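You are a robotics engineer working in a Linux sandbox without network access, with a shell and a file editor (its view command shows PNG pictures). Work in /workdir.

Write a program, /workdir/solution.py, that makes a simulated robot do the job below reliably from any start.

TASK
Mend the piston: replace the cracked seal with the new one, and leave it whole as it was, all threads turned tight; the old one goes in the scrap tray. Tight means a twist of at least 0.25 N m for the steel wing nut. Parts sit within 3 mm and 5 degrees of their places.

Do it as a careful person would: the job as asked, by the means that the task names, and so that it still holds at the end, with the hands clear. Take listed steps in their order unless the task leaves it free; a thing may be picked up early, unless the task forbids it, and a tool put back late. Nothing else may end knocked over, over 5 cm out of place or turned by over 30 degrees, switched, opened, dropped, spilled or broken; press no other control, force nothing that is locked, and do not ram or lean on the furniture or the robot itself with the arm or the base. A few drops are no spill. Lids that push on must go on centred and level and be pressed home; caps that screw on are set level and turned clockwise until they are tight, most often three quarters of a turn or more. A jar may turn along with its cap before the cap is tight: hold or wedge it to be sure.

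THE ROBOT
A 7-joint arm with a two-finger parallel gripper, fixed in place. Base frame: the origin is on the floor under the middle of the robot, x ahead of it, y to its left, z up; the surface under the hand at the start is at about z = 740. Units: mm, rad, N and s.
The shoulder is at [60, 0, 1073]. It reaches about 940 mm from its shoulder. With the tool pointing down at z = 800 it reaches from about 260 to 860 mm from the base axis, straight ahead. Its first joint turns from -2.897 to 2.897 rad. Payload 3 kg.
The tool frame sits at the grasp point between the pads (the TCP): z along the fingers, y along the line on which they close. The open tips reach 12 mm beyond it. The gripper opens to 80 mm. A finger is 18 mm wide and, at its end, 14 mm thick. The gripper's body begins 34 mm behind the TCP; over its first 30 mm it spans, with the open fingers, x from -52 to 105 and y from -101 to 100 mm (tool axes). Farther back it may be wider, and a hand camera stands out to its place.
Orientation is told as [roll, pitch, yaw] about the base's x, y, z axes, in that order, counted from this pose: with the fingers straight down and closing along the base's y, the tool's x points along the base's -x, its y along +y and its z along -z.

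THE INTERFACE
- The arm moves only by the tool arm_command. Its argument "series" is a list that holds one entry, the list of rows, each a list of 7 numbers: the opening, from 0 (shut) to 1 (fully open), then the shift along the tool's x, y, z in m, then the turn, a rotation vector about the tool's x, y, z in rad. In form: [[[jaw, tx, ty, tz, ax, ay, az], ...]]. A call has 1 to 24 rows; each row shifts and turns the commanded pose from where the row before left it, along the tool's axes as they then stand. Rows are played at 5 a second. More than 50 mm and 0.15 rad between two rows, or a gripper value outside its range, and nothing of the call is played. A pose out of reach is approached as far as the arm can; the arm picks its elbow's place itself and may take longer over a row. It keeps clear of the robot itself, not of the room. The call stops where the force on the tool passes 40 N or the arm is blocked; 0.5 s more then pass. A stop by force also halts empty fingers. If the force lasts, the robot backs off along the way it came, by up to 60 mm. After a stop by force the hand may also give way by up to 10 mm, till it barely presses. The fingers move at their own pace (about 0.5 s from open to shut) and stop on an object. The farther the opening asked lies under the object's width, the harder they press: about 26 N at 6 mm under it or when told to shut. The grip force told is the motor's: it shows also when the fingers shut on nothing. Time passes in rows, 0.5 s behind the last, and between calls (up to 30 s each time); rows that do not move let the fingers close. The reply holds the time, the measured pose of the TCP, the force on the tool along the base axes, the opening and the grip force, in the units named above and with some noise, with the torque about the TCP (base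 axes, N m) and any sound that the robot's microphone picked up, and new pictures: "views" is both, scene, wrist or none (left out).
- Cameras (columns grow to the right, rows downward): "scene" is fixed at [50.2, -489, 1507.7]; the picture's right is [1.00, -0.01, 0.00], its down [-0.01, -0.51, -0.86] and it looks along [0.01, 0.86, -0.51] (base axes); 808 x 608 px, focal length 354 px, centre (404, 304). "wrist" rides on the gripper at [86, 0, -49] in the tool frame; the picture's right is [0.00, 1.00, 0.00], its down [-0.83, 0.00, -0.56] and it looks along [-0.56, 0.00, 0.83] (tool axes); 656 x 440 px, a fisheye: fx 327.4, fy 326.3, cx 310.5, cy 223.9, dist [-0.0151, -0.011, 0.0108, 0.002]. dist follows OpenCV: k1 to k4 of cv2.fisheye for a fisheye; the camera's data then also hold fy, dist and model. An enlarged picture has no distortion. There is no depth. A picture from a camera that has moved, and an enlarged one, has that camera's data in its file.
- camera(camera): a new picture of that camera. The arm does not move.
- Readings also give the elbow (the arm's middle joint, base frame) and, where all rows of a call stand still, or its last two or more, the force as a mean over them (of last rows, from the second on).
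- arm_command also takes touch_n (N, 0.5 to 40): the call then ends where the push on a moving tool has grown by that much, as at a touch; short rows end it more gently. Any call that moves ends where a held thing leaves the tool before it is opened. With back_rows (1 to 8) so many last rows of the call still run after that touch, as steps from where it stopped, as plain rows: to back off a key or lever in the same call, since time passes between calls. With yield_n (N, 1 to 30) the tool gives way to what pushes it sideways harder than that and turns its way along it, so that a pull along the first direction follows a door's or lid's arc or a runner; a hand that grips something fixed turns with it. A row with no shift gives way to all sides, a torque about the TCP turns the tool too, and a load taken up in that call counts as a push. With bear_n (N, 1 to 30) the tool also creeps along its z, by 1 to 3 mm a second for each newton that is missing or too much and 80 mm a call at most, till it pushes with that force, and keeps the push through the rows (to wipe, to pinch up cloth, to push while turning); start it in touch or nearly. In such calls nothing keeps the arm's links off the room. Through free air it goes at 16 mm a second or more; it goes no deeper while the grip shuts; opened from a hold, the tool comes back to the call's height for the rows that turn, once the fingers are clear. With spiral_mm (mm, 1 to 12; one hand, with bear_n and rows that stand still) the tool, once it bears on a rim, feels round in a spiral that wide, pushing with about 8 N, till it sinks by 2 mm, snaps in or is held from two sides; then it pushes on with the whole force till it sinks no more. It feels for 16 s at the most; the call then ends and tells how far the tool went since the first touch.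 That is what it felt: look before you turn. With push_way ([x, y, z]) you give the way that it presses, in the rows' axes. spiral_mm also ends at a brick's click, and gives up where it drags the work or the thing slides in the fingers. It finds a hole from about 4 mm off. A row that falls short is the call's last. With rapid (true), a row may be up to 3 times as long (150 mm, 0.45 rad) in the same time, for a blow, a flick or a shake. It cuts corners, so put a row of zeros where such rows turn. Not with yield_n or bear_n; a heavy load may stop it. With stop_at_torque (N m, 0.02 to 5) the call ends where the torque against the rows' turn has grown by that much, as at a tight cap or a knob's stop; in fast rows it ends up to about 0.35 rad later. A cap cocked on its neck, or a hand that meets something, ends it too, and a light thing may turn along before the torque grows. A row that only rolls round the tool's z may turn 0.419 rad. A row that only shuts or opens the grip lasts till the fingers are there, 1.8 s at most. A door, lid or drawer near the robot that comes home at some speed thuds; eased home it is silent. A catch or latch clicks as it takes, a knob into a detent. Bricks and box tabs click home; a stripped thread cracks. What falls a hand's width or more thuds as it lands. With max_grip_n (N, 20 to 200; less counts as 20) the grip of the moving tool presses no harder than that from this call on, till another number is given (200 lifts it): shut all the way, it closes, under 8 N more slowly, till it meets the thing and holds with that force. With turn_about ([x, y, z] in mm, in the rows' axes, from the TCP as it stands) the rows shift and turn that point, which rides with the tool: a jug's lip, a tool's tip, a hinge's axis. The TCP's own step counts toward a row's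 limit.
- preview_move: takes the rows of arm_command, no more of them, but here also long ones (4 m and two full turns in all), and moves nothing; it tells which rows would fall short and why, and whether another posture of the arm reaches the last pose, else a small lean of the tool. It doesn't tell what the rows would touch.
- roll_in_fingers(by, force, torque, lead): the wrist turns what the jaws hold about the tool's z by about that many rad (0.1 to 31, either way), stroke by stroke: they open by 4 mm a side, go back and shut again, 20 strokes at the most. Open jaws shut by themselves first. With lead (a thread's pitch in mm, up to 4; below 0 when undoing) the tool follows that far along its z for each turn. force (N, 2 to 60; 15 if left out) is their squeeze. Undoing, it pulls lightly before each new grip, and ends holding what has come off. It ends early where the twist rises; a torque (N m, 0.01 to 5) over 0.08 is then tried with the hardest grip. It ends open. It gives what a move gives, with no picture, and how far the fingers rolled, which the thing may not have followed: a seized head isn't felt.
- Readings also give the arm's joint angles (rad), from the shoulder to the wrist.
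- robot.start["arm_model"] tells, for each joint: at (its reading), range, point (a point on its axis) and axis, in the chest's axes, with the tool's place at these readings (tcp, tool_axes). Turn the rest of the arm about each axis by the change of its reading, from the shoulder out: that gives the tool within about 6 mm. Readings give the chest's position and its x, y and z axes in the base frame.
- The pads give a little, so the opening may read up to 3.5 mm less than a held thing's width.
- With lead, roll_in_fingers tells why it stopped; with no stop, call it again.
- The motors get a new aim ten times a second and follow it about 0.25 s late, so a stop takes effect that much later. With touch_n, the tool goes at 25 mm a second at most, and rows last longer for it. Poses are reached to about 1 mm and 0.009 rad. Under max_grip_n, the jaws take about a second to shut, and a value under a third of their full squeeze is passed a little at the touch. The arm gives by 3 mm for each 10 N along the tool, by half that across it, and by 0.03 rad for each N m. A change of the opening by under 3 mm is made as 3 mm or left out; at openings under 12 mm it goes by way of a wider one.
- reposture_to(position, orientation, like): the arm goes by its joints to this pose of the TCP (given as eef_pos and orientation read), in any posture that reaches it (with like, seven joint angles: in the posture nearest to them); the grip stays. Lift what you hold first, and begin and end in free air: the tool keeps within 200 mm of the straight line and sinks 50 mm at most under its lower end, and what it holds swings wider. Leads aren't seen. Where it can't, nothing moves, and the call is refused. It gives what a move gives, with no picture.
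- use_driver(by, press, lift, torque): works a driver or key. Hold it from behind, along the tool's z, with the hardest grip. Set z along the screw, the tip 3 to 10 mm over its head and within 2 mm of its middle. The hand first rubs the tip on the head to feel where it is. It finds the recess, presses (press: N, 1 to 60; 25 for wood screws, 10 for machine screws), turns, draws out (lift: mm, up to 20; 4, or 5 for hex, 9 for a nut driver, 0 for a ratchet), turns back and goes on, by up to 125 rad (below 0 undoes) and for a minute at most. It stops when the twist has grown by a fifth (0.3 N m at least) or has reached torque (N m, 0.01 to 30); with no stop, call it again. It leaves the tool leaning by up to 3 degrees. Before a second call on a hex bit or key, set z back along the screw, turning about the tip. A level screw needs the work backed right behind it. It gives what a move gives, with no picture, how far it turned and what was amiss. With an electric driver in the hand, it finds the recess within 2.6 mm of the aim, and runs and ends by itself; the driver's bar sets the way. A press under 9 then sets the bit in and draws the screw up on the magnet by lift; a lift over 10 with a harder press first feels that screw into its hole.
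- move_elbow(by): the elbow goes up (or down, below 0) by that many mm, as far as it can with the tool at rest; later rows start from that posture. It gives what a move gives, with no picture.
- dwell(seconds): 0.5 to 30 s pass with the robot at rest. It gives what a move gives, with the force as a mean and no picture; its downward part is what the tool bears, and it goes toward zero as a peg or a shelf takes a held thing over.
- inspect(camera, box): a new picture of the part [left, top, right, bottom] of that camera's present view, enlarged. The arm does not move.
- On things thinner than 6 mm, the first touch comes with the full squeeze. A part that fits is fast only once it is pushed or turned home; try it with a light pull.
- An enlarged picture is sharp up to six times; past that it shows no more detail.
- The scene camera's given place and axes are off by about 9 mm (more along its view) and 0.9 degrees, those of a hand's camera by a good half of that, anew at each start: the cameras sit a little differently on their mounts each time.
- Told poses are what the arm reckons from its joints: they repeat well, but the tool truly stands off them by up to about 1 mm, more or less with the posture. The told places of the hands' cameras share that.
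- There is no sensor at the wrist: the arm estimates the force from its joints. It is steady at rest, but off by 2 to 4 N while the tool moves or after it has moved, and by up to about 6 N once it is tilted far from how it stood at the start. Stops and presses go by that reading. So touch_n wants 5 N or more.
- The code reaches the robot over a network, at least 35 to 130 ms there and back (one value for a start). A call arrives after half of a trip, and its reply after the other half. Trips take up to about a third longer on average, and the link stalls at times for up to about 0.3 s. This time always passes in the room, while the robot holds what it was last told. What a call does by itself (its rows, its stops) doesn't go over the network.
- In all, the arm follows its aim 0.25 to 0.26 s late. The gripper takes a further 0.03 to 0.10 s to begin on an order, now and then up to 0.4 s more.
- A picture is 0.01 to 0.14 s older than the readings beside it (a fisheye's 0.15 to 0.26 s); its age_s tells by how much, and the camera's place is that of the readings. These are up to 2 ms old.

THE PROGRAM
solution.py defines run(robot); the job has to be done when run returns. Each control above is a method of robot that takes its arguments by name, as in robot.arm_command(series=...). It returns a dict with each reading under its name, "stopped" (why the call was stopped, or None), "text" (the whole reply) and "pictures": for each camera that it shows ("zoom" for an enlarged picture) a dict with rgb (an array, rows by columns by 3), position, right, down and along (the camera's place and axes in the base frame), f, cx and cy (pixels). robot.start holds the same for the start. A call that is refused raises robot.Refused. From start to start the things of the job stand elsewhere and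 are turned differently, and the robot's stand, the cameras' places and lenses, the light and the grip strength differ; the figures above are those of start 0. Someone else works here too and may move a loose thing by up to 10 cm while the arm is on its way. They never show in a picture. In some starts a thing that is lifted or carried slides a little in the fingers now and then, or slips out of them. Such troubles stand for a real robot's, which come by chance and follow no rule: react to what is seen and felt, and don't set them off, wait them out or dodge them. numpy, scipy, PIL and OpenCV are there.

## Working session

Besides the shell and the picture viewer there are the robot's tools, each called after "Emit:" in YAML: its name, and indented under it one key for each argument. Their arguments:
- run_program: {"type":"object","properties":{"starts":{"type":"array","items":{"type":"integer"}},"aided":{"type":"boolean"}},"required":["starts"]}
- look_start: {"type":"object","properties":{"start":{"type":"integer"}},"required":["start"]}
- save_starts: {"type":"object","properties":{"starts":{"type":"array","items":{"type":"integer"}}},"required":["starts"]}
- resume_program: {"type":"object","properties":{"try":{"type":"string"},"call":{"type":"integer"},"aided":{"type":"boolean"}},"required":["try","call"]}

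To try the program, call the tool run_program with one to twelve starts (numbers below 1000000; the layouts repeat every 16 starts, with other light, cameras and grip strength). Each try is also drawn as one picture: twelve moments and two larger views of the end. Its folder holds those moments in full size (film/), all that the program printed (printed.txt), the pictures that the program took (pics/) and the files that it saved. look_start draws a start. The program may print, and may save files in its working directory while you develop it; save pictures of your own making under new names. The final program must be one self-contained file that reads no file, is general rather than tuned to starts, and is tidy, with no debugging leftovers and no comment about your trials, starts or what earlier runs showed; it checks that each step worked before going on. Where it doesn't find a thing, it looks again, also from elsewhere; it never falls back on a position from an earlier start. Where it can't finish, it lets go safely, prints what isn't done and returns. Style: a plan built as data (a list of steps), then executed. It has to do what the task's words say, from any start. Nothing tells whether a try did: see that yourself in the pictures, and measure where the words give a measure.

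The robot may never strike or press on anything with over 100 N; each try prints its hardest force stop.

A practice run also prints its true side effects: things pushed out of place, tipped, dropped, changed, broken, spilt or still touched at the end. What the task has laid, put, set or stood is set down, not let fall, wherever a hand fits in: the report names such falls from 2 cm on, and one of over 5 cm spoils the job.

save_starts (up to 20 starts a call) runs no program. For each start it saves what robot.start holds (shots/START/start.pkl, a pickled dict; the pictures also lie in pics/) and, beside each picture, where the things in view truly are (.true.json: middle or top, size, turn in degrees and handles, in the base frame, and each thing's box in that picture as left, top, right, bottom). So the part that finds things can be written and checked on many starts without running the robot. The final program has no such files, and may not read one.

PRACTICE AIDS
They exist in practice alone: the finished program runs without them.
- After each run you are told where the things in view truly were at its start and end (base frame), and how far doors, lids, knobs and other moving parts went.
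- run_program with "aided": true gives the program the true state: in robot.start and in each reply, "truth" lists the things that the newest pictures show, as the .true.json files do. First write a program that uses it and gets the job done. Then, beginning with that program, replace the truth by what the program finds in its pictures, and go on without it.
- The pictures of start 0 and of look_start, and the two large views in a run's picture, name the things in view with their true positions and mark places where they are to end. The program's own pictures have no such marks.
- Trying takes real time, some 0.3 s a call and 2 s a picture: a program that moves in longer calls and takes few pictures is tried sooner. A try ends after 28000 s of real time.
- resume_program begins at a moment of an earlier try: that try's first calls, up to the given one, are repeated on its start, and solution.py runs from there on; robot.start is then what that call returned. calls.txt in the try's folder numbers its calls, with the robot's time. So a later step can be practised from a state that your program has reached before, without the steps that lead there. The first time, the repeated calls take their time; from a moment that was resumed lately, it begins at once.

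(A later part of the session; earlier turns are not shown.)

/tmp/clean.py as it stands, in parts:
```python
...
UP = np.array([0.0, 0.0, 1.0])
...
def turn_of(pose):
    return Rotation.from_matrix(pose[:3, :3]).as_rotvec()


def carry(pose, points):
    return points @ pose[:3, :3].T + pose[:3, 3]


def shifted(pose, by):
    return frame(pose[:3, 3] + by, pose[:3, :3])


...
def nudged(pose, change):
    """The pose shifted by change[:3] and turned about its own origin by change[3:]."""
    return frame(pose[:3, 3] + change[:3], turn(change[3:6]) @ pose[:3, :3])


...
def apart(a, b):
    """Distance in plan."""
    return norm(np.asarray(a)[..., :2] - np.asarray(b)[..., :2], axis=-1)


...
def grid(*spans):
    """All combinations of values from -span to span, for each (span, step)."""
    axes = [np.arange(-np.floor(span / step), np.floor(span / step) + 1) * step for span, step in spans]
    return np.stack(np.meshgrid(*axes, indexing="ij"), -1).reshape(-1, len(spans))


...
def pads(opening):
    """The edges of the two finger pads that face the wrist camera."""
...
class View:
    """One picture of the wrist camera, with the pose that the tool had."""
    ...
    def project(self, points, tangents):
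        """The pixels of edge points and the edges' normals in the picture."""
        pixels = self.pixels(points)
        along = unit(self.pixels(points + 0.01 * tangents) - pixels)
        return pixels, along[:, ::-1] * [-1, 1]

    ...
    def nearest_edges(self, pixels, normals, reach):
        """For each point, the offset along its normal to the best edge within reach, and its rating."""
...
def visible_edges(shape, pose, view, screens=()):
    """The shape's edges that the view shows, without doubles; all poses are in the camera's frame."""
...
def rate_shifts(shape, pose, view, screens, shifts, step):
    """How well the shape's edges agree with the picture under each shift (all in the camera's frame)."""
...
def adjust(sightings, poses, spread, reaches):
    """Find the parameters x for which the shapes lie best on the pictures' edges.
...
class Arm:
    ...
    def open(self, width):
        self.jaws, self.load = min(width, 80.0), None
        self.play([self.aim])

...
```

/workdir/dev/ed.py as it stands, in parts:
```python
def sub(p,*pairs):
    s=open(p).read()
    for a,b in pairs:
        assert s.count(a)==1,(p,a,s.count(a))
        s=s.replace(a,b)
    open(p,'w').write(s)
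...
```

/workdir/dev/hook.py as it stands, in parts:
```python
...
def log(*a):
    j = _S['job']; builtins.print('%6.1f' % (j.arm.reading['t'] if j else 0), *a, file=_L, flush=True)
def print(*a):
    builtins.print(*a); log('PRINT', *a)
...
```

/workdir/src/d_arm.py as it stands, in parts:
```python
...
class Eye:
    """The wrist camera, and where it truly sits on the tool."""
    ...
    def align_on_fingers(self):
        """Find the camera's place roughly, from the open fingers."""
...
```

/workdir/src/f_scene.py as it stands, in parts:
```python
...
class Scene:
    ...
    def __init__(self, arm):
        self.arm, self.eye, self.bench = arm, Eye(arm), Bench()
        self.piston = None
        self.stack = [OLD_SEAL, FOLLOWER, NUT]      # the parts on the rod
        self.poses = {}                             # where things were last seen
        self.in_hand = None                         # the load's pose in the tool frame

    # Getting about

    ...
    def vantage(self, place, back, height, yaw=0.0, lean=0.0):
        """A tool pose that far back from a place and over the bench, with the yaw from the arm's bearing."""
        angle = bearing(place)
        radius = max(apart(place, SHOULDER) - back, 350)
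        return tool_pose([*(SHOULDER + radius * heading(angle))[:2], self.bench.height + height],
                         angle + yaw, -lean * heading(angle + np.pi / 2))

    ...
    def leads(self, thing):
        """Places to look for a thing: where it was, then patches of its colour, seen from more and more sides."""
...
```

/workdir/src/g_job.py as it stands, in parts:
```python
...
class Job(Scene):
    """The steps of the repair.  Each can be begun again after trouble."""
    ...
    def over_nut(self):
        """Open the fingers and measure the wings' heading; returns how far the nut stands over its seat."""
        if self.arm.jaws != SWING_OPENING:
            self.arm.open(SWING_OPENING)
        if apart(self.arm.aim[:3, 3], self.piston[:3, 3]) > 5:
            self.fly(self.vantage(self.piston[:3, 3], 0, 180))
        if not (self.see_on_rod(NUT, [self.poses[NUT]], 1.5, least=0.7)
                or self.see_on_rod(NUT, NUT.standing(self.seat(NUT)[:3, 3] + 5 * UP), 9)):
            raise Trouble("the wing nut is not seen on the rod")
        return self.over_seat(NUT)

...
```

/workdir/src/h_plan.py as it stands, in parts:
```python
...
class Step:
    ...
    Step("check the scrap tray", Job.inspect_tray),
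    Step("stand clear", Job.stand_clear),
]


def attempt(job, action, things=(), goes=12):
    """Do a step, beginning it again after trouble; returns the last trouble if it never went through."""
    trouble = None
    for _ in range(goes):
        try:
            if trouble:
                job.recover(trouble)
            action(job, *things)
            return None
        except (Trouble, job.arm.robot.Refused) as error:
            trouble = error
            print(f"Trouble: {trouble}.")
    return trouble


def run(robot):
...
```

View /tmp/v.png

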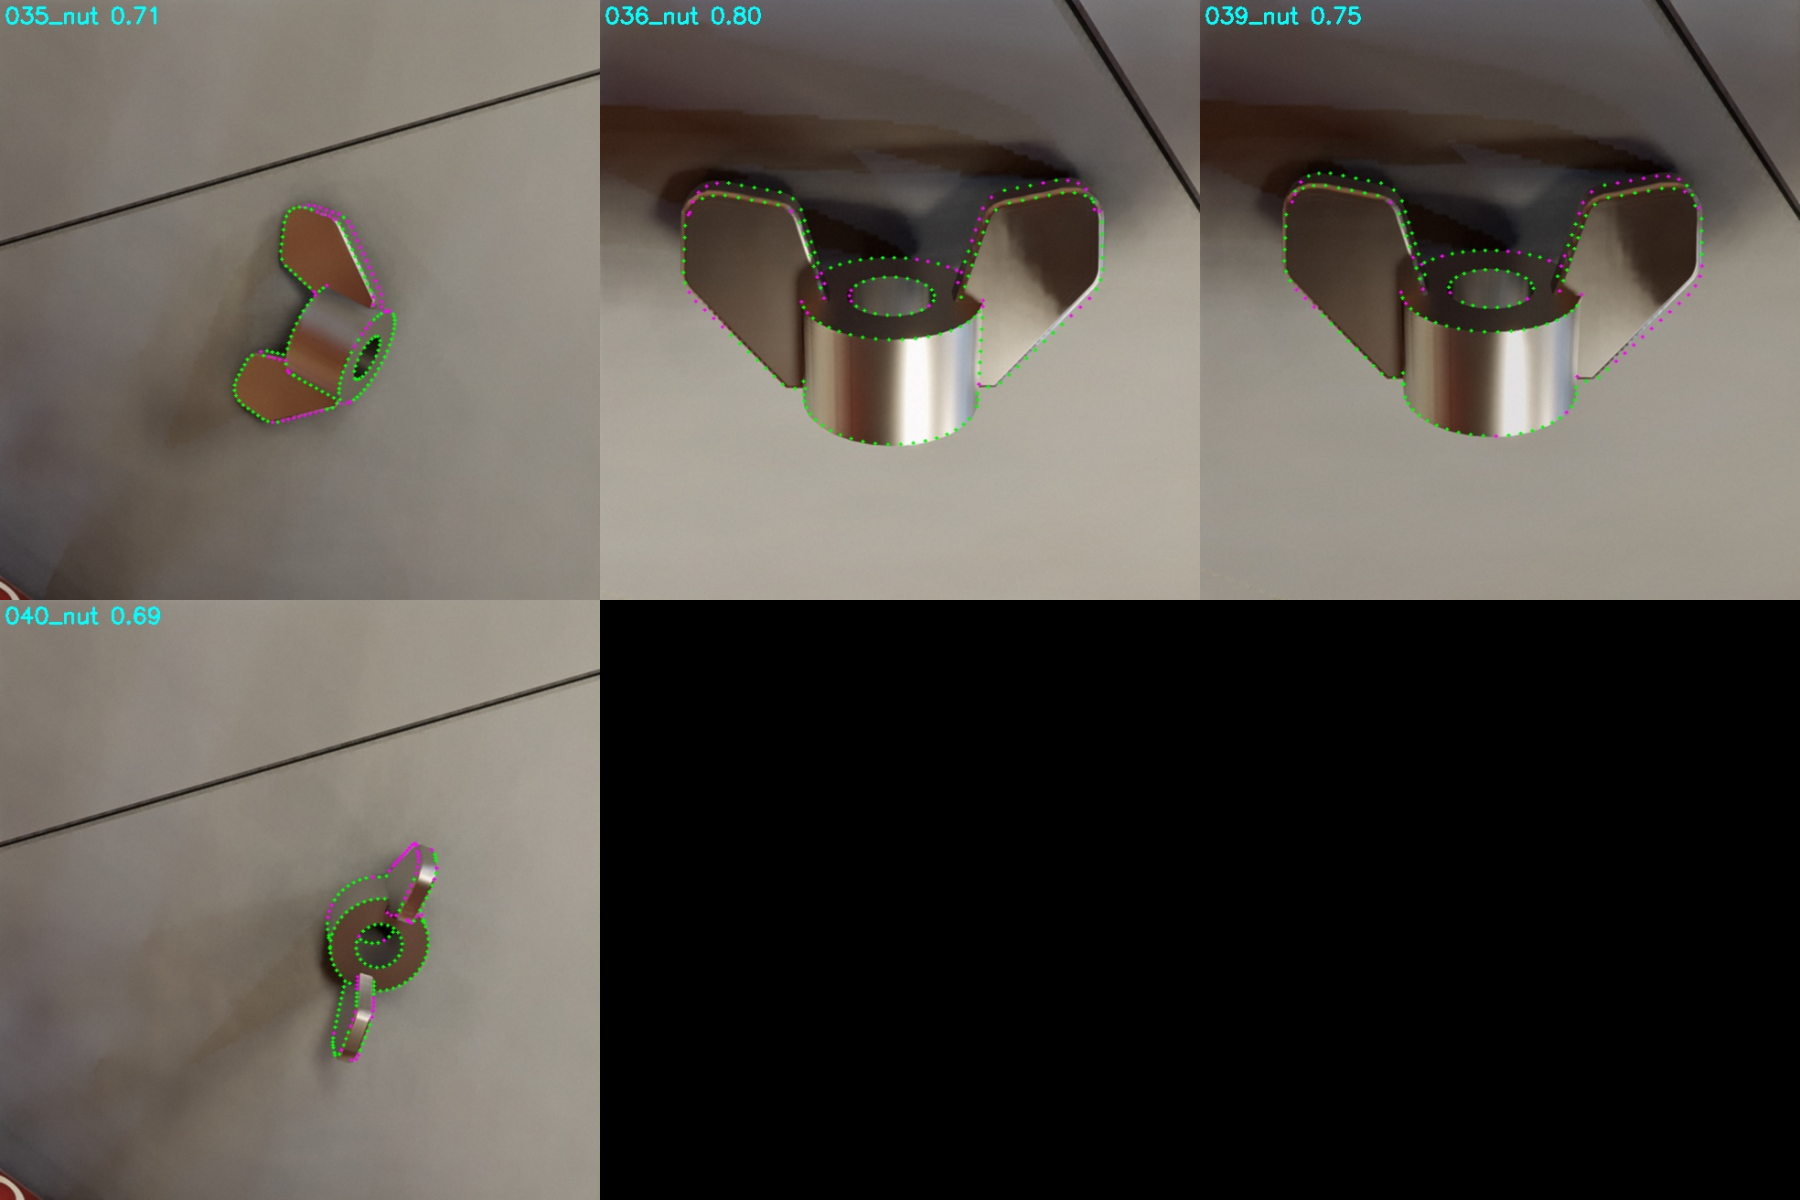

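Emit:
run_program:
  starts: [1004,1005,1006,1007,1008,1009,1010,1011,1012,1013,1014,1015]

```text
start 1004: the program ran to its end; ended at 50 s after 72 calls; force stops 0; side effects: none; picture: runs/036_start1004/film.png
truly, at the start (base frame, mm): backing plate middle [658.0, 304.0, 813.0], turned -45.0 degrees; new seal middle [811.0, 248.0, 749.0], turned -21.0 degrees; brass follower middle [658.0, 304.0, 835.0], turned -45.0 degrees; steel wing nut middle [658.0, 304.0, 864.0], turned -45.0 degrees; cracked seal middle [658.0, 304.0, 825.0], turned -45.0 degrees; scrap tray top [634.0, 185.0, 744.0], turned -106.0 degrees; scrap tray middle [634.0, 185.0, 754.0], turned -106.0 degrees
truly, at the end (base frame, mm): backing plate middle [658.0, 304.0, 813.0], turned -45.0 degrees; new seal middle [811.0, 248.0, 749.0], turned -21.0 degrees; brass follower middle [658.0, 304.0, 835.0], turned -45.0 degrees; steel wing nut middle [658.0, 304.0, 864.0], turned -45.0 degrees; cracked seal middle [658.0, 304.0, 825.0], turned -45.0 degrees; scrap tray top [634.0, 185.0, 744.0], turned -106.0 degrees; scrap tray middle [634.0, 185.0, 754.0], turned -106.0 degrees
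Trouble: the fingers are not clear in the picture.
Trouble: the fingers are not clear in the picture.
Trouble: the fingers are not clear in the picture.
Trouble: the fingers are not clear in the picture.
Trouble: the fingers are not clear in the picture.
Trouble: the fingers are not clear in the picture.
Trouble: the fingers are not clear in the picture.
Trouble: the fingers are not clear in the picture.
Trouble: the fingers are not clear in the picture.
Trouble: the fingers are not clear in the picture.
Trouble: the fingers are not clear in the picture.
Trouble: the fingers are not clear in the picture.
Not done: find the piston; look over the bench; find the new seal; find the scrap tray; undo the wing nut and set it aside; take off the follower and set it aside; put the cracked seal in the scrap tray; put the new seal on the rod; put the follower back; put the wing nut back; turn the wing nut tight; check the piston; check the scrap tray; stand clear.

start 1005: the program ran to its end; ended at 677 s after 492 calls; force stops 0; side effects: none; picture: runs/036_start1005/film.png
truly, at the start (base frame, mm): backing plate middle [780.0, -200.0, 813.0], turned -90.0 degrees; new seal middle [849.0, -250.0, 749.0], turned -27.0 degrees; brass follower middle [780.0, -200.0, 835.0], turned -90.0 degrees; steel wing nut middle [780.0, -200.0, 864.0], turned -90.0 degrees; cracked seal middle [780.0, -200.0, 825.0], turned -90.0 degrees; scrap tray top [790.0, 50.0, 744.0], turned -90.0 degrees
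truly, at the end (base frame, mm): backing plate middle [780.0, -200.0, 813.0], turned -90.0 degrees; new seal middle [781.0, -201.0, 825.0], turned -167.0 degrees; brass follower middle [780.0, -200.0, 835.0], turned -83.0 degrees; steel wing nut middle [780.0, -200.0, 864.0], turned -95.0 degrees; cracked seal middle [791.0, 49.0, 753.0], turned -41.0 degrees; scrap tray top [790.0, 50.0, 744.0], turned -90.0 degrees; scrap tray middle [790.0, 50.0, 754.0], turned -90.0 degrees
Trouble: the wing nut slipped out of the fingers.
Trouble: the follower slipped out of the fingers.
Trouble: the new seal slipped out of the fingers.
The piston has its new seal, and the cracked one is in the scrap tray.

start 1006: the program ran to its end; ended at 558 s after 406 calls; force stops 0; side effects: none; picture: runs/036_start1006/film.png
truly, at the start (base frame, mm): backing plate middle [658.0, 446.0, 813.0], turned -45.0 degrees; new seal middle [708.0, 152.0, 749.0], turned -97.0 degrees; brass follower middle [658.0, 446.0, 835.0], turned -45.0 degrees; steel wing nut middle [658.0, 446.0, 864.0], turned -45.0 degrees; cracked seal middle [658.0, 446.0, 825.0], turned -45.0 degrees; scrap tray top [488.0, 629.0, 744.0], turned -45.0 degrees
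truly, at the end (base frame, mm): backing plate middle [658.0, 445.0, 813.0], turned -45.0 degrees; new seal middle [658.0, 445.0, 825.0], turned -70.0 degrees; brass follower middle [657.0, 446.0, 835.0], turned -31.0 degrees; steel wing nut middle [658.0, 446.0, 864.0], turned -52.0 degrees; cracked seal middle [489.0, 633.0, 753.0], turned -71.0 degrees; scrap tray top [488.0, 629.0, 744.0], turned -45.0 degrees
The piston has its new seal, and the cracked one is in the scrap tray.

start 1007: the program ran to its end; ended at 637 s after 466 calls; force stops 0; side effects: none; picture: runs/036_start1007/film.png
truly, at the start (base frame, mm): backing plate middle [693.0, 339.0, 813.0], turned -45.0 degrees; new seal middle [836.0, 238.0, 749.0], turned -74.0 degrees; brass follower middle [693.0, 339.0, 835.0], turned -45.0 degrees; steel wing nut middle [693.0, 339.0, 864.0], turned -45.0 degrees; cracked seal middle [693.0, 339.0, 825.0], turned -45.0 degrees; scrap tray top [523.0, 523.0, 744.0], turned -45.0 degrees
truly, at the end (base frame, mm): backing plate middle [693.0, 340.0, 813.0], turned -46.0 degrees; new seal middle [694.0, 339.0, 825.0], turned -72.0 degrees; brass follower middle [693.0, 339.0, 835.0], turned -40.0 degrees; steel wing nut middle [693.0, 339.0, 864.0], turned -50.0 degrees; cracked seal middle [523.0, 524.0, 753.0], turned 3.0 degrees; scrap tray top [523.0, 523.0, 744.0], turned -45.0 degrees; scrap tray middle [523.0, 523.0, 754.0], turned -45.0 degrees
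Trouble: the fingers did not get hold of the wing nut.
The piston has its new seal, and the cracked one is in the scrap tray.

start 1008: the program ran to its end; ended at 579 s after 437 calls; force stops 0; side effects: none; picture: runs/036_start1008/film.png
truly, at the start (base frame, mm): backing plate middle [622.0, 481.0, 813.0], turned -45.0 degrees; new seal middle [717.0, 374.0, 749.0], turned 32.0 degrees; brass follower middle [622.0, 481.0, 835.0], turned -45.0 degrees; steel wing nut middle [622.0, 481.0, 864.0], turned -45.0 degrees; cracked seal middle [622.0, 481.0, 825.0], turned -45.0 degrees; scrap tray top [453.0, 665.0, 744.0], turned -45.0 degrees
truly, at the end (base frame, mm): backing plate middle [622.0, 481.0, 813.0], turned -45.0 degrees; new seal middle [622.0, 481.0, 825.0], turned 73.0 degrees; brass follower middle [623.0, 481.0, 835.0], turned -45.0 degrees; steel wing nut middle [622.0, 481.0, 864.0], turned -47.0 degrees; cracked seal middle [453.0, 665.0, 753.0], turned -11.0 degrees; scrap tray top [453.0, 665.0, 744.0], turned -45.0 degrees
The piston has its new seal, and the cracked one is in the scrap tray.

start 1009: the program ran to its end; ended at 613 s after 423 calls; force stops 0; side effects: none; picture: runs/036_start1009/film.png
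truly, at the start (base frame, mm): backing plate middle [622.0, 410.0, 813.0], turned -45.0 degrees; new seal middle [522.0, 312.0, 749.0], turned -25.0 degrees; brass follower middle [622.0, 410.0, 835.0], turned -45.0 degrees; steel wing nut middle [622.0, 410.0, 864.0], turned -45.0 degrees; cracked seal middle [622.0, 410.0, 825.0], turned -45.0 degrees; scrap tray top [452.0, 594.0, 744.0], turned -45.0 degrees
truly, at the end (base frame, mm): backing plate middle [622.0, 410.0, 813.0], turned -45.0 degrees; new seal middle [623.0, 410.0, 825.0], turned -23.0 degrees; brass follower middle [622.0, 410.0, 835.0], turned -45.0 degrees; steel wing nut middle [622.0, 410.0, 864.0], turned 138.0 degrees; cracked seal middle [452.0, 595.0, 753.0], turned -69.0 degrees; scrap tray top [452.0, 594.0, 744.0], turned -45.0 degrees
The piston has its new seal, and the cracked one is in the scrap tray.

start 1010: the program ran to its end; ended at 549 s after 401 calls; force stops 0; side effects: none; picture: runs/036_start1010/film.png
truly, at the start (base frame, mm): backing plate middle [693.0, 269.0, 813.0], turned -45.0 degrees; new seal middle [650.0, 134.0, 749.0], turned -143.0 degrees; brass follower middle [693.0, 269.0, 835.0], turned -45.0 degrees; steel wing nut middle [693.0, 269.0, 864.0], turned -45.0 degrees; cracked seal middle [693.0, 269.0, 825.0], turned -45.0 degrees; scrap tray top [523.0, 453.0, 744.0], turned -45.0 degrees; scrap tray middle [523.0, 453.0, 754.0], turned -45.0 degrees
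truly, at the end (base frame, mm): backing plate middle [693.0, 269.0, 813.0], turned -45.0 degrees; new seal middle [692.0, 269.0, 825.0], turned -148.0 degrees; brass follower middle [693.0, 269.0, 835.0], turned -45.0 degrees; steel wing nut middle [693.0, 269.0, 864.0], turned -43.0 degrees; cracked seal middle [523.0, 454.0, 753.0], turned -54.0 degrees; scrap tray top [523.0, 453.0, 744.0], turned -45.0 degrees; scrap tray middle [523.0, 453.0, 754.0], turned -45.0 degrees
The piston has its new seal, and the cracked one is in the scrap tray.

start 1011: the program ran to its end; ended at 575 s after 422 calls; force stops 0; side effects: none; picture: runs/036_start1011/film.png
truly, at the start (base frame, mm): backing plate middle [693.0, 339.0, 813.0], turned -45.0 degrees; new seal middle [567.0, 188.0, 749.0], turned -68.0 degrees; brass follower middle [693.0, 339.0, 835.0], turned -45.0 degrees; steel wing nut middle [693.0, 339.0, 864.0], turned -45.0 degrees; cracked seal middle [693.0, 339.0, 825.0], turned -45.0 degrees; scrap tray top [523.0, 523.0, 744.0], turned -45.0 degrees; scrap tray middle [523.0, 523.0, 754.0], turned -45.0 degrees
truly, at the end (base frame, mm): backing plate middle [693.0, 340.0, 813.0], turned -45.0 degrees; new seal middle [694.0, 340.0, 825.0], turned -60.0 degrees; brass follower middle [693.0, 340.0, 835.0], turned -49.0 degrees; steel wing nut middle [693.0, 339.0, 864.0], turned -47.0 degrees; cracked seal middle [525.0, 525.0, 753.0], turned 7.0 degrees; scrap tray top [523.0, 523.0, 744.0], turned -45.0 degrees; scrap tray middle [523.0, 523.0, 754.0], turned -45.0 degrees
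Trouble: the follower is no longer where it was.
The piston has its new seal, and the cracked one is in the scrap tray.

start 1012: the program ran to its end; ended at 631 s after 451 calls; force stops 0; side effects: none; picture: runs/036_start1012/film.png
truly, at the start (base frame, mm): backing plate middle [658.0, 446.0, 813.0], turned -45.0 degrees; new seal middle [759.0, 231.0, 749.0], turned -145.0 degrees; brass follower middle [658.0, 446.0, 835.0], turned -45.0 degrees; steel wing nut middle [658.0, 446.0, 864.0], turned -45.0 degrees; cracked seal middle [658.0, 446.0, 825.0], turned -45.0 degrees; scrap tray top [488.0, 629.0, 744.0], turned -45.0 degrees
truly, at the end (base frame, mm): backing plate middle [658.0, 445.0, 813.0], turned -42.0 degrees; new seal middle [658.0, 445.0, 825.0], turned -119.0 degrees; brass follower middle [657.0, 446.0, 835.0], turned -44.0 degrees; steel wing nut middle [658.0, 446.0, 864.0], turned -48.0 degrees; cracked seal middle [487.0, 632.0, 753.0], turned -72.0 degrees; scrap tray top [488.0, 629.0, 744.0], turned -45.0 degrees
Trouble: the new seal slipped out of the fingers.
The piston has its new seal, and the cracked one is in the scrap tray.

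start 1013: the program ran to its end; ended at 609 s after 431 calls; force stops 0; side effects: none; picture: runs/036_start1013/film.png
truly, at the start (base frame, mm): backing plate middle [587.0, 375.0, 813.0], turned -45.0 degrees; new seal middle [548.0, 178.0, 749.0], turned -125.0 degrees; brass follower middle [587.0, 375.0, 835.0], turned -45.0 degrees; steel wing nut middle [587.0, 375.0, 864.0], turned -45.0 degrees; cracked seal middle [587.0, 375.0, 825.0], turned -45.0 degrees; scrap tray top [417.0, 559.0, 744.0], turned -45.0 degrees; scrap tray middle [417.0, 559.0, 754.0], turned -45.0 degrees
truly, at the end (base frame, mm): backing plate middle [586.0, 376.0, 813.0], turned -45.0 degrees; new seal middle [587.0, 375.0, 825.0], turned -109.0 degrees; brass follower middle [587.0, 374.0, 835.0], turned -32.0 degrees; steel wing nut middle [587.0, 375.0, 864.0], turned 142.0 degrees; cracked seal middle [416.0, 559.0, 753.0], turned -68.0 degrees; scrap tray top [417.0, 559.0, 744.0], turned -45.0 degrees
Trouble: the follower is no longer where it was.
The piston has its new seal, and the cracked one is in the scrap tray.

start 1014: the program ran to its end; ended at 625 s after 452 calls; force stops 0; side effects: none; picture: runs/036_start1014/film.png
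truly, at the start (base frame, mm): backing plate middle [693.0, 269.0, 813.0], turned -45.0 degrees; new seal middle [846.0, 131.0, 749.0], turned -4.0 degrees; brass follower middle [693.0, 269.0, 835.0], turned -45.0 degrees; steel wing nut middle [693.0, 269.0, 864.0], turned -45.0 degrees; cracked seal middle [693.0, 269.0, 825.0], turned -45.0 degrees; scrap tray top [523.0, 453.0, 744.0], turned -45.0 degrees; scrap tray middle [523.0, 453.0, 754.0], turned -45.0 degrees
truly, at the end (base frame, mm): backing plate middle [693.0, 269.0, 813.0], turned -45.0 degrees; new seal middle [693.0, 269.0, 825.0], turned 9.0 degrees; brass follower middle [693.0, 269.0, 835.0], turned -45.0 degrees; steel wing nut middle [693.0, 269.0, 864.0], turned -49.0 degrees; cracked seal middle [523.0, 452.0, 753.0], turned -54.0 degrees; scrap tray top [523.0, 453.0, 744.0], turned -45.0 degrees; scrap tray middle [523.0, 453.0, 754.0], turned -45.0 degrees
Trouble: the fingers did not get hold of the wing nut.
The piston has its new seal, and the cracked one is in the scrap tray.

start 1015: the program ran to its end; ended at 571 s after 390 calls; force stops 0; side effects: none; picture: runs/036_start1015/film.png
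truly, at the start (base frame, mm): backing plate middle [658.0, 375.0, 813.0], turned -45.0 degrees; new seal middle [623.0, 171.0, 749.0], turned -108.0 degrees; brass follower middle [658.0, 375.0, 835.0], turned -45.0 degrees; steel wing nut middle [658.0, 375.0, 864.0], turned -45.0 degrees; cracked seal middle [658.0, 375.0, 825.0], turned -45.0 degrees; scrap tray top [488.0, 559.0, 744.0], turned -45.0 degrees
truly, at the end (base frame, mm): backing plate middle [658.0, 375.0, 813.0], turned -45.0 degrees; new seal middle [658.0, 375.0, 825.0], turned -93.0 degrees; brass follower middle [657.0, 375.0, 835.0], turned -35.0 degrees; steel wing nut middle [658.0, 375.0, 864.0], turned -41.0 degrees; cracked seal middle [488.0, 559.0, 753.0], turned 98.0 degrees; scrap tray top [488.0, 559.0, 744.0], turned -45.0 degrees
Trouble: the cracked seal slipped out of the fingers.
The piston has its new seal, and the cracked one is in the scrap tray.
```

```bash
cd /workdir; grep -v "#" runs/036_start1004/log.txt | cut -c1-200 | head -24; ls runs/036_start1004/pics | head; echo; for r in runs/03[456]_*; do echo $r $(grep -m1 "adjust" $r/log.txt | cut -c16-) $(grep -m1 "align_on " $r/log.txt | cut -c18-75); done
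```

```text
   0.0 === STEP find_piston
   0.0   wide 1 [ 514.1   73.6 1116.1]
   0.0   spots green [[641.0, 295.0]]
   3.7   adjust [0.34 0.01 0.1  0.   0.01 0.  ] [0.94 0.42]
   3.7 PRINT Trouble: the fingers are not clear in the picture.
   3.7 recover 
   3.7   wide 2 [ 470.7  209.  1029.6]
   3.7   spots green [[642.0, 303.0]]
   7.8   adjust [0.34 0.03 0.05 0.   0.01 0.  ] [0.93 0.41]
   7.8 PRINT Trouble: the fingers are not clear in the picture.
   7.8 recover 
   7.8   wide 3 [ 473.7  215.2 1029.7]
   7.8   spots green [[643.0, 303.0]]
  11.9   adjust [ 0.34 -0.01 -0.03 -0.    0.01 -0.  ] [0.95 0.41]
  11.9 PRINT Trouble: the fingers are not clear in the picture.
  11.9 recover 
  11.9   wide 4 [ 474.8  215.1 1029.8]
  11.9   spots green [[644.0, 302.0]]
  16.1   adjust [ 0.33  0.02 -0.15 -0.    0.01  0.  ] [0.94 0.4 ]
  16.1 PRINT Trouble: the fingers are not clear in the picture.
  16.1 recover 
  16.1   wide 5 [ 474.8  215.1 1029.8]
  16.1   spots green [[644.0, 301.0]]
  20.1   adjust [ 0.34  0.01  0.1   0.    0.01 -0.  ] [0.92 0.43]
000_scene.json
000_scene.png
000_wrist.json
000_wrist.png
001_wrist.json
001_wrist.png
005_zoom.json
005_zoom.png
006_zoom.json
006_zoom.png

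runs/034_start304 [ 0.22 0.51 0.11 -0. -0. 0.01] [0.99 0.95] [ 81.3 -3.46 -45.48 -0.05 0.16 -9.63] [622.47 480.8
runs/034_start305 [ 0.01 -0.29 0.31 0. -0. -0. ] [0.96 0.92] [ 88.37 2.86 -62.29 -0.17 0.3 2.84] [622.14 410.6
runs/034_start306 [ 0.44 0.54 0.22 0.01 -0. 0. ] [0.93 0.98] [ 88.58 -2.29 -49.48 -3.81 0.54 0.24] [692.72 268.8
runs/034_start307 [ 0.06 0.41 0.25 0. -0. -0. ] [0.96 0.96] [ 87.66 -2.26 -46.05 -5.41 1.99 2.24] [692.81 339.3
runs/034_start308 [-0.34 -0.45 -0.12 -0.01 -0.01 -0. ] [0.96 0.98] [ 91.45 2.27 -49.28 6.46 4.4 1.44] [657.29 445.7
runs/034_start309 [-0.63 0.15 0.08 0. -0. 0. ] [0.95 0.89] [ 82.95 -1.19 -43.88 -7.49 4.11 -1.06] [587.12 375.2
runs/034_start310 [ 0.68 0.36 -0.29 0. 0. 0. ] [0.95 0.98] [ 80.13 2.89 -41.44 -3.66 -1.6 -0.35] [692.74 269.2
runs/034_start311 [ 0.36 -0.43 -0.22 0. -0. -0. ] [0.89 0.89] [ 86.33 5.07 -51.79 -2. 5.77 1.24] [657.39 375.1
runs/035_start1000 [ 0.5 -0.48 0.04 -0. 0. -0. ] [0.95 0.99] [ 94.68 1.04 -58.11 1.52 -2.96 1.35] [727.54 374.4
runs/035_start1001 [-0.28 -0.39 -0.01 -0.01 0. -0. ] [0.98 0.89] [ 81.9 1.48 -43.46 6.45 -1.8 3. ] [692.8 410.4
runs/035_start1002 [-0.44 -0.01 0.02 0.01 0. 0. ] [0.96 0.96] [ 83.72 1.02 -50.22 -9.69 -2.94 -1.8 ] [656.91 305.1
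runs/035_start1003 [ 0.44 -0.09 0.01 0. -0. 0. ] [0.94 0.93] [ 81.7 -1.7 -47.83 -4.6 7.23 -1.89] [ 679.99 -100
runs/035_start312 [-0.09 0.26 -0.08 0. -0.01 -0. ] [0.88 0.95] [ 84.97 -2.84 -49.93 -3.24 8.57 3.3 ] [727.93 374.7
runs/035_start313 [ 0.2 -0.31 0.42 0.01 -0. -0. ] [0.95 0.92] [ 86.89 -0.06 -50.86 -5.35 3.35 3.17] [692.74 410.2
runs/035_start314 [-0.66 0.05 0.38 0. -0. 0.01] [0.98 0.95] [ 88.24 6.41 -45.44 -4.55 2.17 -13.27] [658.22 304.0
runs/035_start315 [-0.18 -0.14 -0.04 0.01 -0.01 0. ] [0.95 0.93] [ 85.25 0.89 -48.93 -9.06 10.84 -4.13] [680.3 -99.3
runs/035_start316 [ 0.04 0.02 0.34 -0. -0. -0.01] [0.96 0.98] [ 88.64 -5.42 -56.96 3.09 3.51 6.79] [656.77 303.5
runs/035_start317 [0.02 0.41 0.21 0. 0.01 0. ] [0.95 0.91] [ 89.28 -9.83 -44.99 -2.97 -11.16 -0.71] [ 780. -199
runs/035_start318 [-0.22 -0.36 -0.26 0.01 -0.01 -0. ] [0.98 0.95] [ 86.08 0.86 -48.24 -5.99 6.47 0.91] [657.76 445.7
runs/035_start319 [ 0.26 0.28 0.03 0. -0.01 0. ] [0.96 0.98] [ 82.77 2.16 -45.56 -1.57 7.05 -1.21] [693.01 339.8
runs/036_start1004 [0.34 0.01 0.1 0. 0.01 0. ] [0.94 0.42]
runs/036_start1005 [ 0.49 -0.27 0.09 -0. -0. -0.01] [0.96 0.98] [ 85.65 -8.06 -47.39 1.38 4.33 5.01] [ 780.13 -200
runs/036_start1006 [-0.55 -0.33 0.07 -0. 0. 0. ] [0.99 0.94] [ 85.47 3.96 -47. 2.79 -1.46 -3.92] [657.47 444.6
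runs/036_start1007 [-0.25 -0.18 0.02 -0.01 -0. -0. ] [0.95 0.98] [ 91.04 3.39 -56.26 9.7 3.27 0.54] [692.86 339.8
runs/036_start1008 [ 0.32 0.5 -0.42 0. 0. 0. ] [0.96 0.89] [ 91.23 -0.08 -60.54 -0.59 0.32 -1.35] [622.45 480.5
runs/036_start1009 [-0.55 -0.33 -0.23 -0. 0.01 0. ] [0.98 0.87] [ 84.9 2.04 -47.42 6.05 -2.72 -1.67] [622.78 410.0
runs/036_start1010 [-0.22 -0.08 0. 0. 0. 0.01] [0.96 0.99] [ 80.15 -0.9 -41.52 -1.29 -4.37 -5.87] [693.12 269.8
runs/036_start1011 [ 0.23 0.19 0.19 -0. -0. 0. ] [0.98 0.95] [ 91.95 6.53 -52.21 3.52 -0.21 -2.4 ] [693.1 339.6
runs/036_start1012 [-0.2 0.1 0.11 0.01 -0. 0. ] [0.95 0.85] [ 84.18 1.5 -40.37 -12.35 1.67 -2.12] [657.59 445.7
runs/036_start1013 [ 0.1 -0.04 -0.05 0.01 -0.01 0. ] [0.99 0.95] [ 88.47 -2. -51.43 -8.29 10.12 -1.4 ] [585.84 374.6
runs/036_start1014 [ 0.31 -0.37 -0.33 -0. -0. 0.01] [0.9 0.98] [ 80.88 0.52 -52.62 3.48 1.64 -5.7 ] [693. 267.6
runs/036_start1015 [-0.47 0.29 0.01 -0. -0. -0. ] [0.94 0.9 ] [ 85.3 1.57 -47.8 2.67 2.14 0.35] [657.63 374.9
```

```bash
cd /workdir; python3 - <<'EOF'
import cv2,numpy as np
d='runs/036_start1004/pics/'
a,b,c=[cv2.imread(d+n) for n in('001_wrist.png','005_zoom.png','006_zoom.png')]
print(a.shape,b.shape)
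cv2.imwrite('/tmp/v.png',np.hstack([a,cv2.resize(b,(440,440)),cv2.resize(c,(440,440))]))
EOF
cat runs/036_start1004/pics/006_zoom.json | head -c 700
```

```text
(440, 656, 3) (656, 656, 3)
{"position": [394.8, 170.0, 1078.9], "right": [-0.4503, 0.8929, 0.0037], "down": [0.74, 0.3709, 0.5611], "along": [0.4996, 0.2554, -0.8278], "f": 692.3, "cx": -132.5, "cy": -75.3, "age_s": 0.229}
```

View /tmp/v.png

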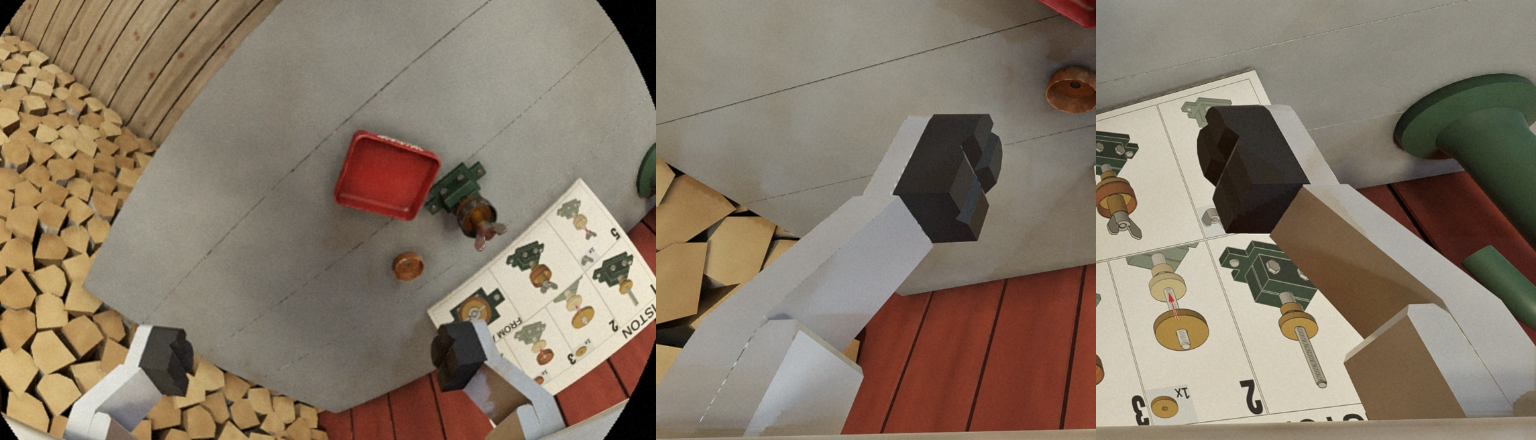

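```bash
cd /workdir; cat > dev/t30.py <<'EOF'
import pickle, sys, json
exec(open('/tmp/clean.py').read())
np.set_printoptions(suppress=True, precision=2, linewidth=200)
def load(run):
    d = pickle.load(open(f'runs/{run}/cal2.pkl', 'rb'))
    views = [View(v['picture'], v['tool']) for v in d]
    w = pickle.load(open(f'runs/{run}/w001.pkl', 'rb'))
    return views, inv(w['tool']) @ w['camera']
def overlay(view, shape, pose):
    pts, t = visible_edges(shape, pose, view, [])
    im = (255 * (view.picture['rgb'][..., ::-1] / 255) ** .5).astype(np.uint8).copy()
    px, n = view.project(carry(pose, pts), t @ pose[:3, :3].T); sc = view.focal[0] / pose[2, 3]
    off, r = view.nearest_edges(px, n, max(.4 * sc, 1.5))
    for q, o, rr in zip(px, off, r): cv2.circle(im, tuple((q * 16).astype(int)), 16, (0, 255, 0) if rr > .2 and abs(o) < max(.3 * sc, 1) else (255, 0, 255), -1, cv2.LINE_AA, 4)
    c = px.mean(0).astype(int); c = np.clip(c, 150, 656 - 150)
    return cv2.resize(im[c[1]-150:c[1]+150, c[0]-150:c[0]+150], (750, 750))
if __name__ == '__main__':
    views, mount = load(sys.argv[1])
    shape = pads(80.0); shifts = grid((17, 1), (17, 1), (17, 1))
    rs = [rate_shifts(shape, inv(mount), view, [], shifts, 1.0) for view in views]
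    for r in (*rs, sum(rs)): print(shifts[r.argmax()], r.max(), [x[r.argmax()] for x in rs])
    tool = shifted(inv(mount), shifts[sum(rs).argmax()])
    x, found = adjust([(shape, v, []) for v in views], lambda x: [tool @ nudged(np.eye(4), x)] * 2, (3, 3, 3, .015, .015, .015), (1.5, 1, .6, .4))
    p = tool @ nudged(np.eye(4), x); print(x, found, inv(p)[:3, 3])
    cv2.imwrite('/tmp/v.png', np.hstack([overlay(v, shape, p) for v in views]))
EOF
python3 dev/t30.py 036_start1004
```

```text
[ 1.  1. -3.] 0.8092252 [np.float32(0.8092252), np.float32(0.5038772)]
[ 0. -1. -3.] 0.8503296 [np.float32(0.26331344), np.float32(0.8503296)]
[ 1.  1. -3.] 1.3131025 [np.float32(0.8092252), np.float32(0.5038772)]
[0.34 0.02 0.09 0.   0.01 0.  ] [0.93 0.43] [ 84.83  -1.08 -45.25]
```

View /tmp/v.png

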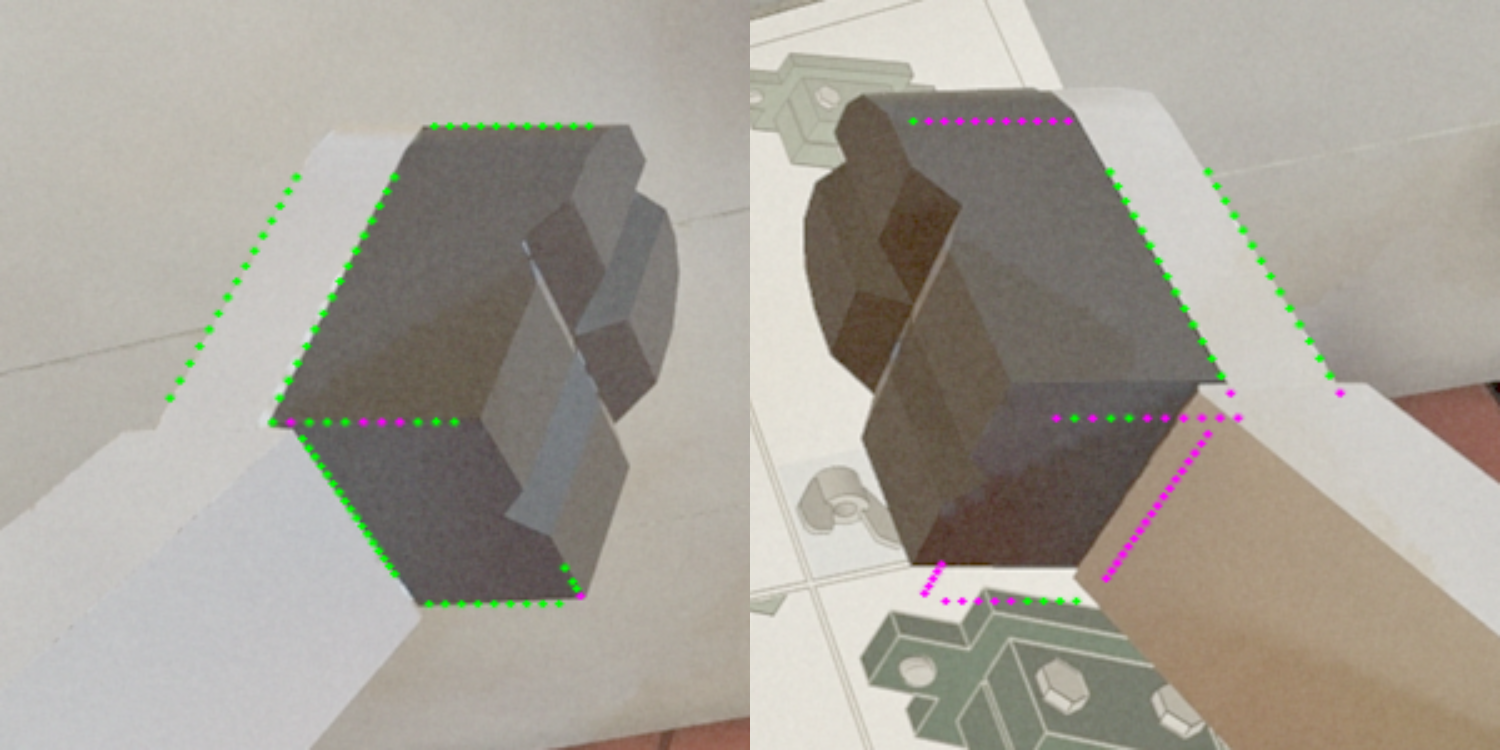

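```bash
cd /workdir; python3 - <<'EOF'
import sys; sys.path.insert(0,'dev')
from ed import *
sub('src/d_arm.py', ('''        shifts = grid((17, 1), (17, 1), (17, 1))
        ratings = sum(rate_shifts(shape, inv(self.mount), view, [], shifts, 1.0) for view in views)
        tool = shifted(inv(self.mount), shifts[ratings.argmax()])
''','''        shifts, leads = grid((18, 1), (18, 1), (26, 1)), []
        for roll in np.linspace(-0.048, 0.048, 9):
            tool = nudged(inv(self.mount), np.r_[0, 0, 0, roll * UP])
            ratings = sum(rate_shifts(shape, tool, view, [], shifts, 1.0) for view in views)
            leads.append((ratings.max(), shifted(tool, shifts[ratings.argmax()])))
        _, tool = max(leads, key=lambda lead: lead[0])
'''))
sub('src/f_scene.py', ('''        self.in_hand = None                         # the load's pose in the tool frame
''','''        self.in_hand = None                         # the load's pose in the tool frame
        self.askew = 0.0                            # turns every look, to see things from another side
'''), ('''                         angle + yaw, -lean''','''                         angle + yaw + self.askew, -lean'''))
sub('src/g_job.py', ('''        if apart(self.arm.aim[:3, 3], self.piston[:3, 3]) > 5:
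''','''        if self.askew or apart(self.arm.aim[:3, 3], self.piston[:3, 3]) > 5:
'''))
sub('src/h_plan.py', ('''    for _ in range(goes):
        try:
''','''    for go in range(goes):
        job.askew = ASKEW[go % len(ASKEW)]
        try:
'''), ('''    Step("stand clear", Job.stand_clear),
]
''','''    Step("stand clear", Job.stand_clear),
]
ASKEW = 0.0, 0.0, 0.5, -0.3, 0.0, 0.25      # how the looks are turned in each go at a step
'''))
EOF
dev/build.sh
cat > dev/t31.py <<'EOF'
import pickle, sys, glob, time, re
from multiprocessing import Pool
exec(open('/tmp/clean.py').read())
np.set_printoptions(suppress=True, precision=2, linewidth=200)
def one(run):
    d = pickle.load(open(f'{run}/cal2.pkl', 'rb')); w = pickle.load(open(f'{run}/w001.pkl', 'rb'))
    views = iter([View(v['picture'], v['tool']) for v in d])
    class A: opening = 80.0; tool = d[0]['tool']; open = lambda s, w: 0
    e = Eye.__new__(Eye); e.arm = A(); e.mount = m0 = inv(w['tool']) @ w['camera']; e.close_up = lambda *a: next(views)
    t = time.process_time()
    try: e.align_on_fingers()
    except Trouble as x: return run, x
    _, found = adjust(e.fingers, lambda x: [inv(e.mount) @ nudged(np.eye(4), x)] * 2, (.01,) * 3 + (1e-4,) * 3, (0.4,))
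    old = [l for l in open(f'{run}/log.txt') if ' align_on ' in l]
    old = np.array(re.search(r'\[(.*?)\]', old[0]).group(1).split(), float) if old else np.zeros(6)
    new = np.r_[e.mount[:3, 3], 1000 * turn_of(e.mount @ inv(m0))]
    return run[5:], new[3:].round(), (new - old).round(1), found, round(time.process_time() - t, 1)
with Pool(4) as p:
    for r in p.map(one, sorted(glob.glob('runs/03[456]_*'))): print(*r)
EOF
python3 dev/t31.py
```

```text
1526 /tmp/clean.py
034_start304 [  0.   2. -10.] [-0.2 -0.  -0.2  0.5  2.3 -0.2] [0.99 0.95] 5.2
034_start305 [-1.  1.  3.] [-0.1 -0.1 -0.  -1.   0.5  0. ] [0.96 0.92] 5.1
034_start306 [-5.  3.  2.] [-0.2  0.1 -0.2 -1.2  2.3  1.4] [0.99 0.98] 5.5
034_start307 [-5.  2.  2.] [-0.1 -0.  -0.   0.4  0.2 -0.3] [0.96 0.98] 5.5
034_start308 [5. 6. 0.] [-0.2 -0.3 -0.1 -1.9  1.8 -1.4] [0.96 0.98] 5.3
034_start309 [-4.  2. -1.] [-0.   0.2  0.2  3.3 -2.2  0. ] [0.95 0.89] 5.0
034_start310 [-4. -1. -1.] [-0.2 -0.2  0.  -0.5  0.6 -0.6] [0.95 0.98] 5.2
034_start311 [-4.  5.  1.] [-0.  -0.1  0.  -1.5 -0.6 -0.1] [0.89 0.9 ] 5.5
035_start1000 [ 2. -3.  1.] [-0.1 -0.  -0.   0.1  0.3 -0. ] [0.95 0.99] 5.4
035_start1001 [ 6. -4.  3.] [ 0.  -0.1  0.2 -0.2 -1.9  0. ] [0.96 0.89] 5.4
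035_start1002 [-9. -1. -1.] [-0.3  0.1 -0.   0.5  1.6  1.1] [0.96 0.96] 5.5
035_start1003 [-4.  4. -2.] [ 0.1  0.   0.3  0.2 -3.2 -0. ] [0.94 0.92] 5.2
035_start312 [-2.  9.  3.] [-0.1  0.  -0.   1.   0.4  0. ] [0.89 0.95] 5.8
035_start313 [-6.  0.  3.] [ 0.1 -0.1  0.2 -0.8 -3.1 -0.4] [0.95 0.9 ] 5.3
035_start314 [ -3.   1. -13.] [-0.2  0.1  0.2  1.9 -1.6 -0. ] [0.98 0.95] 5.3
035_start315 [-9.  9. -4.] [ 0.1 -0.   0.2 -0.1 -2.3 -0. ] [0.95 0.92] 5.2
035_start316 [3. 5. 7.] [-0.2 -0.  -0.1  0.2  1.2 -0. ] [0.98 0.98] 5.2
035_start317 [-4. -8. -1.] [-0.3 -0.1 -0.2 -1.4  3.3  0. ] [0.95 0.9 ] 5.4
035_start318 [-6.  7.  2.] [-0.   0.1 -0.  -0.1  0.3  1. ] [0.98 0.95] 5.1
035_start319 [-2.  6. -1.] [-0.1 -0.   0.1 -0.7 -1.1 -0. ] [0.96 0.98] 5.5
036_start1004 [-14. -10.   8.] [ 84.7  -0.7 -46.1 -14.3 -10.2   8.5] [0.96 0.96] 5.2
036_start1005 [1. 2. 5.] [ 0.1 -0.1  0.2 -0.6 -2.5  0. ] [0.96 0.98] 5.4
036_start1006 [ 1. -1. -4.] [-0.2 -0.1 -0.  -1.3  0.6 -0. ] [0.99 0.94] 5.1
036_start1007 [8. 4. 0.] [-0.1 -0.2 -0.1 -1.6  0.8 -0.5] [0.95 0.96] 5.4
036_start1008 [-1. -0. -1.] [-0.  -0.1  0.1 -0.7 -0.4  0.2] [0.95 0.89] 5.5
036_start1009 [ 4. -7. -3.] [ 0.  -0.3  0.5 -1.9 -4.6 -1.1] [0.98 0.88] 5.5
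036_start1010 [-2. -2. -6.] [-0.2 -0.1 -0.2 -0.4  2.3  0. ] [0.96 0.99] 5.6
036_start1011 [ 3.  2. -2.] [-0.4 -0.1 -0.1 -0.3  1.8 -0.1] [0.96 0.95] 5.7
036_start1012 [-11.   1.   0.] [-0.   0.2  0.1  1.1 -0.9  2.4] [0.96 0.87] 5.5
036_start1013 [-7. 11. -1.] [-0.2  0.2  0.   1.6  0.4  0.9] [0.99 0.95] 5.7
036_start1014 [ 2.  4. -6.] [-0.2 -0.1 -0.2 -1.   2.8 -0.5] [0.9  0.98] 5.4
036_start1015 [0. 2. 0.] [ 0.1 -0.2 -0.  -2.2 -0.3  0. ] [0.94 0.9 ] 5.6
```

```bash
cd /workdir; sed -i 's/np.linspace(-0.048, 0.048, 9)/np.linspace(-0.036, 0.036, 7)/' src/d_arm.py
cat > dev/x_askew.py <<'EOF'

_run3 = run
def run(robot):
    global ASKEW
    ASKEW = (0.5, -0.3) if robot.start['eef_pos'][1] > 100 else (-0.3, 0.5)
    print('askew', ASKEW)
    _run3(robot)
EOF
dev/build.sh dev/x_askew.py
```

```text
1526 /tmp/clean.py
```

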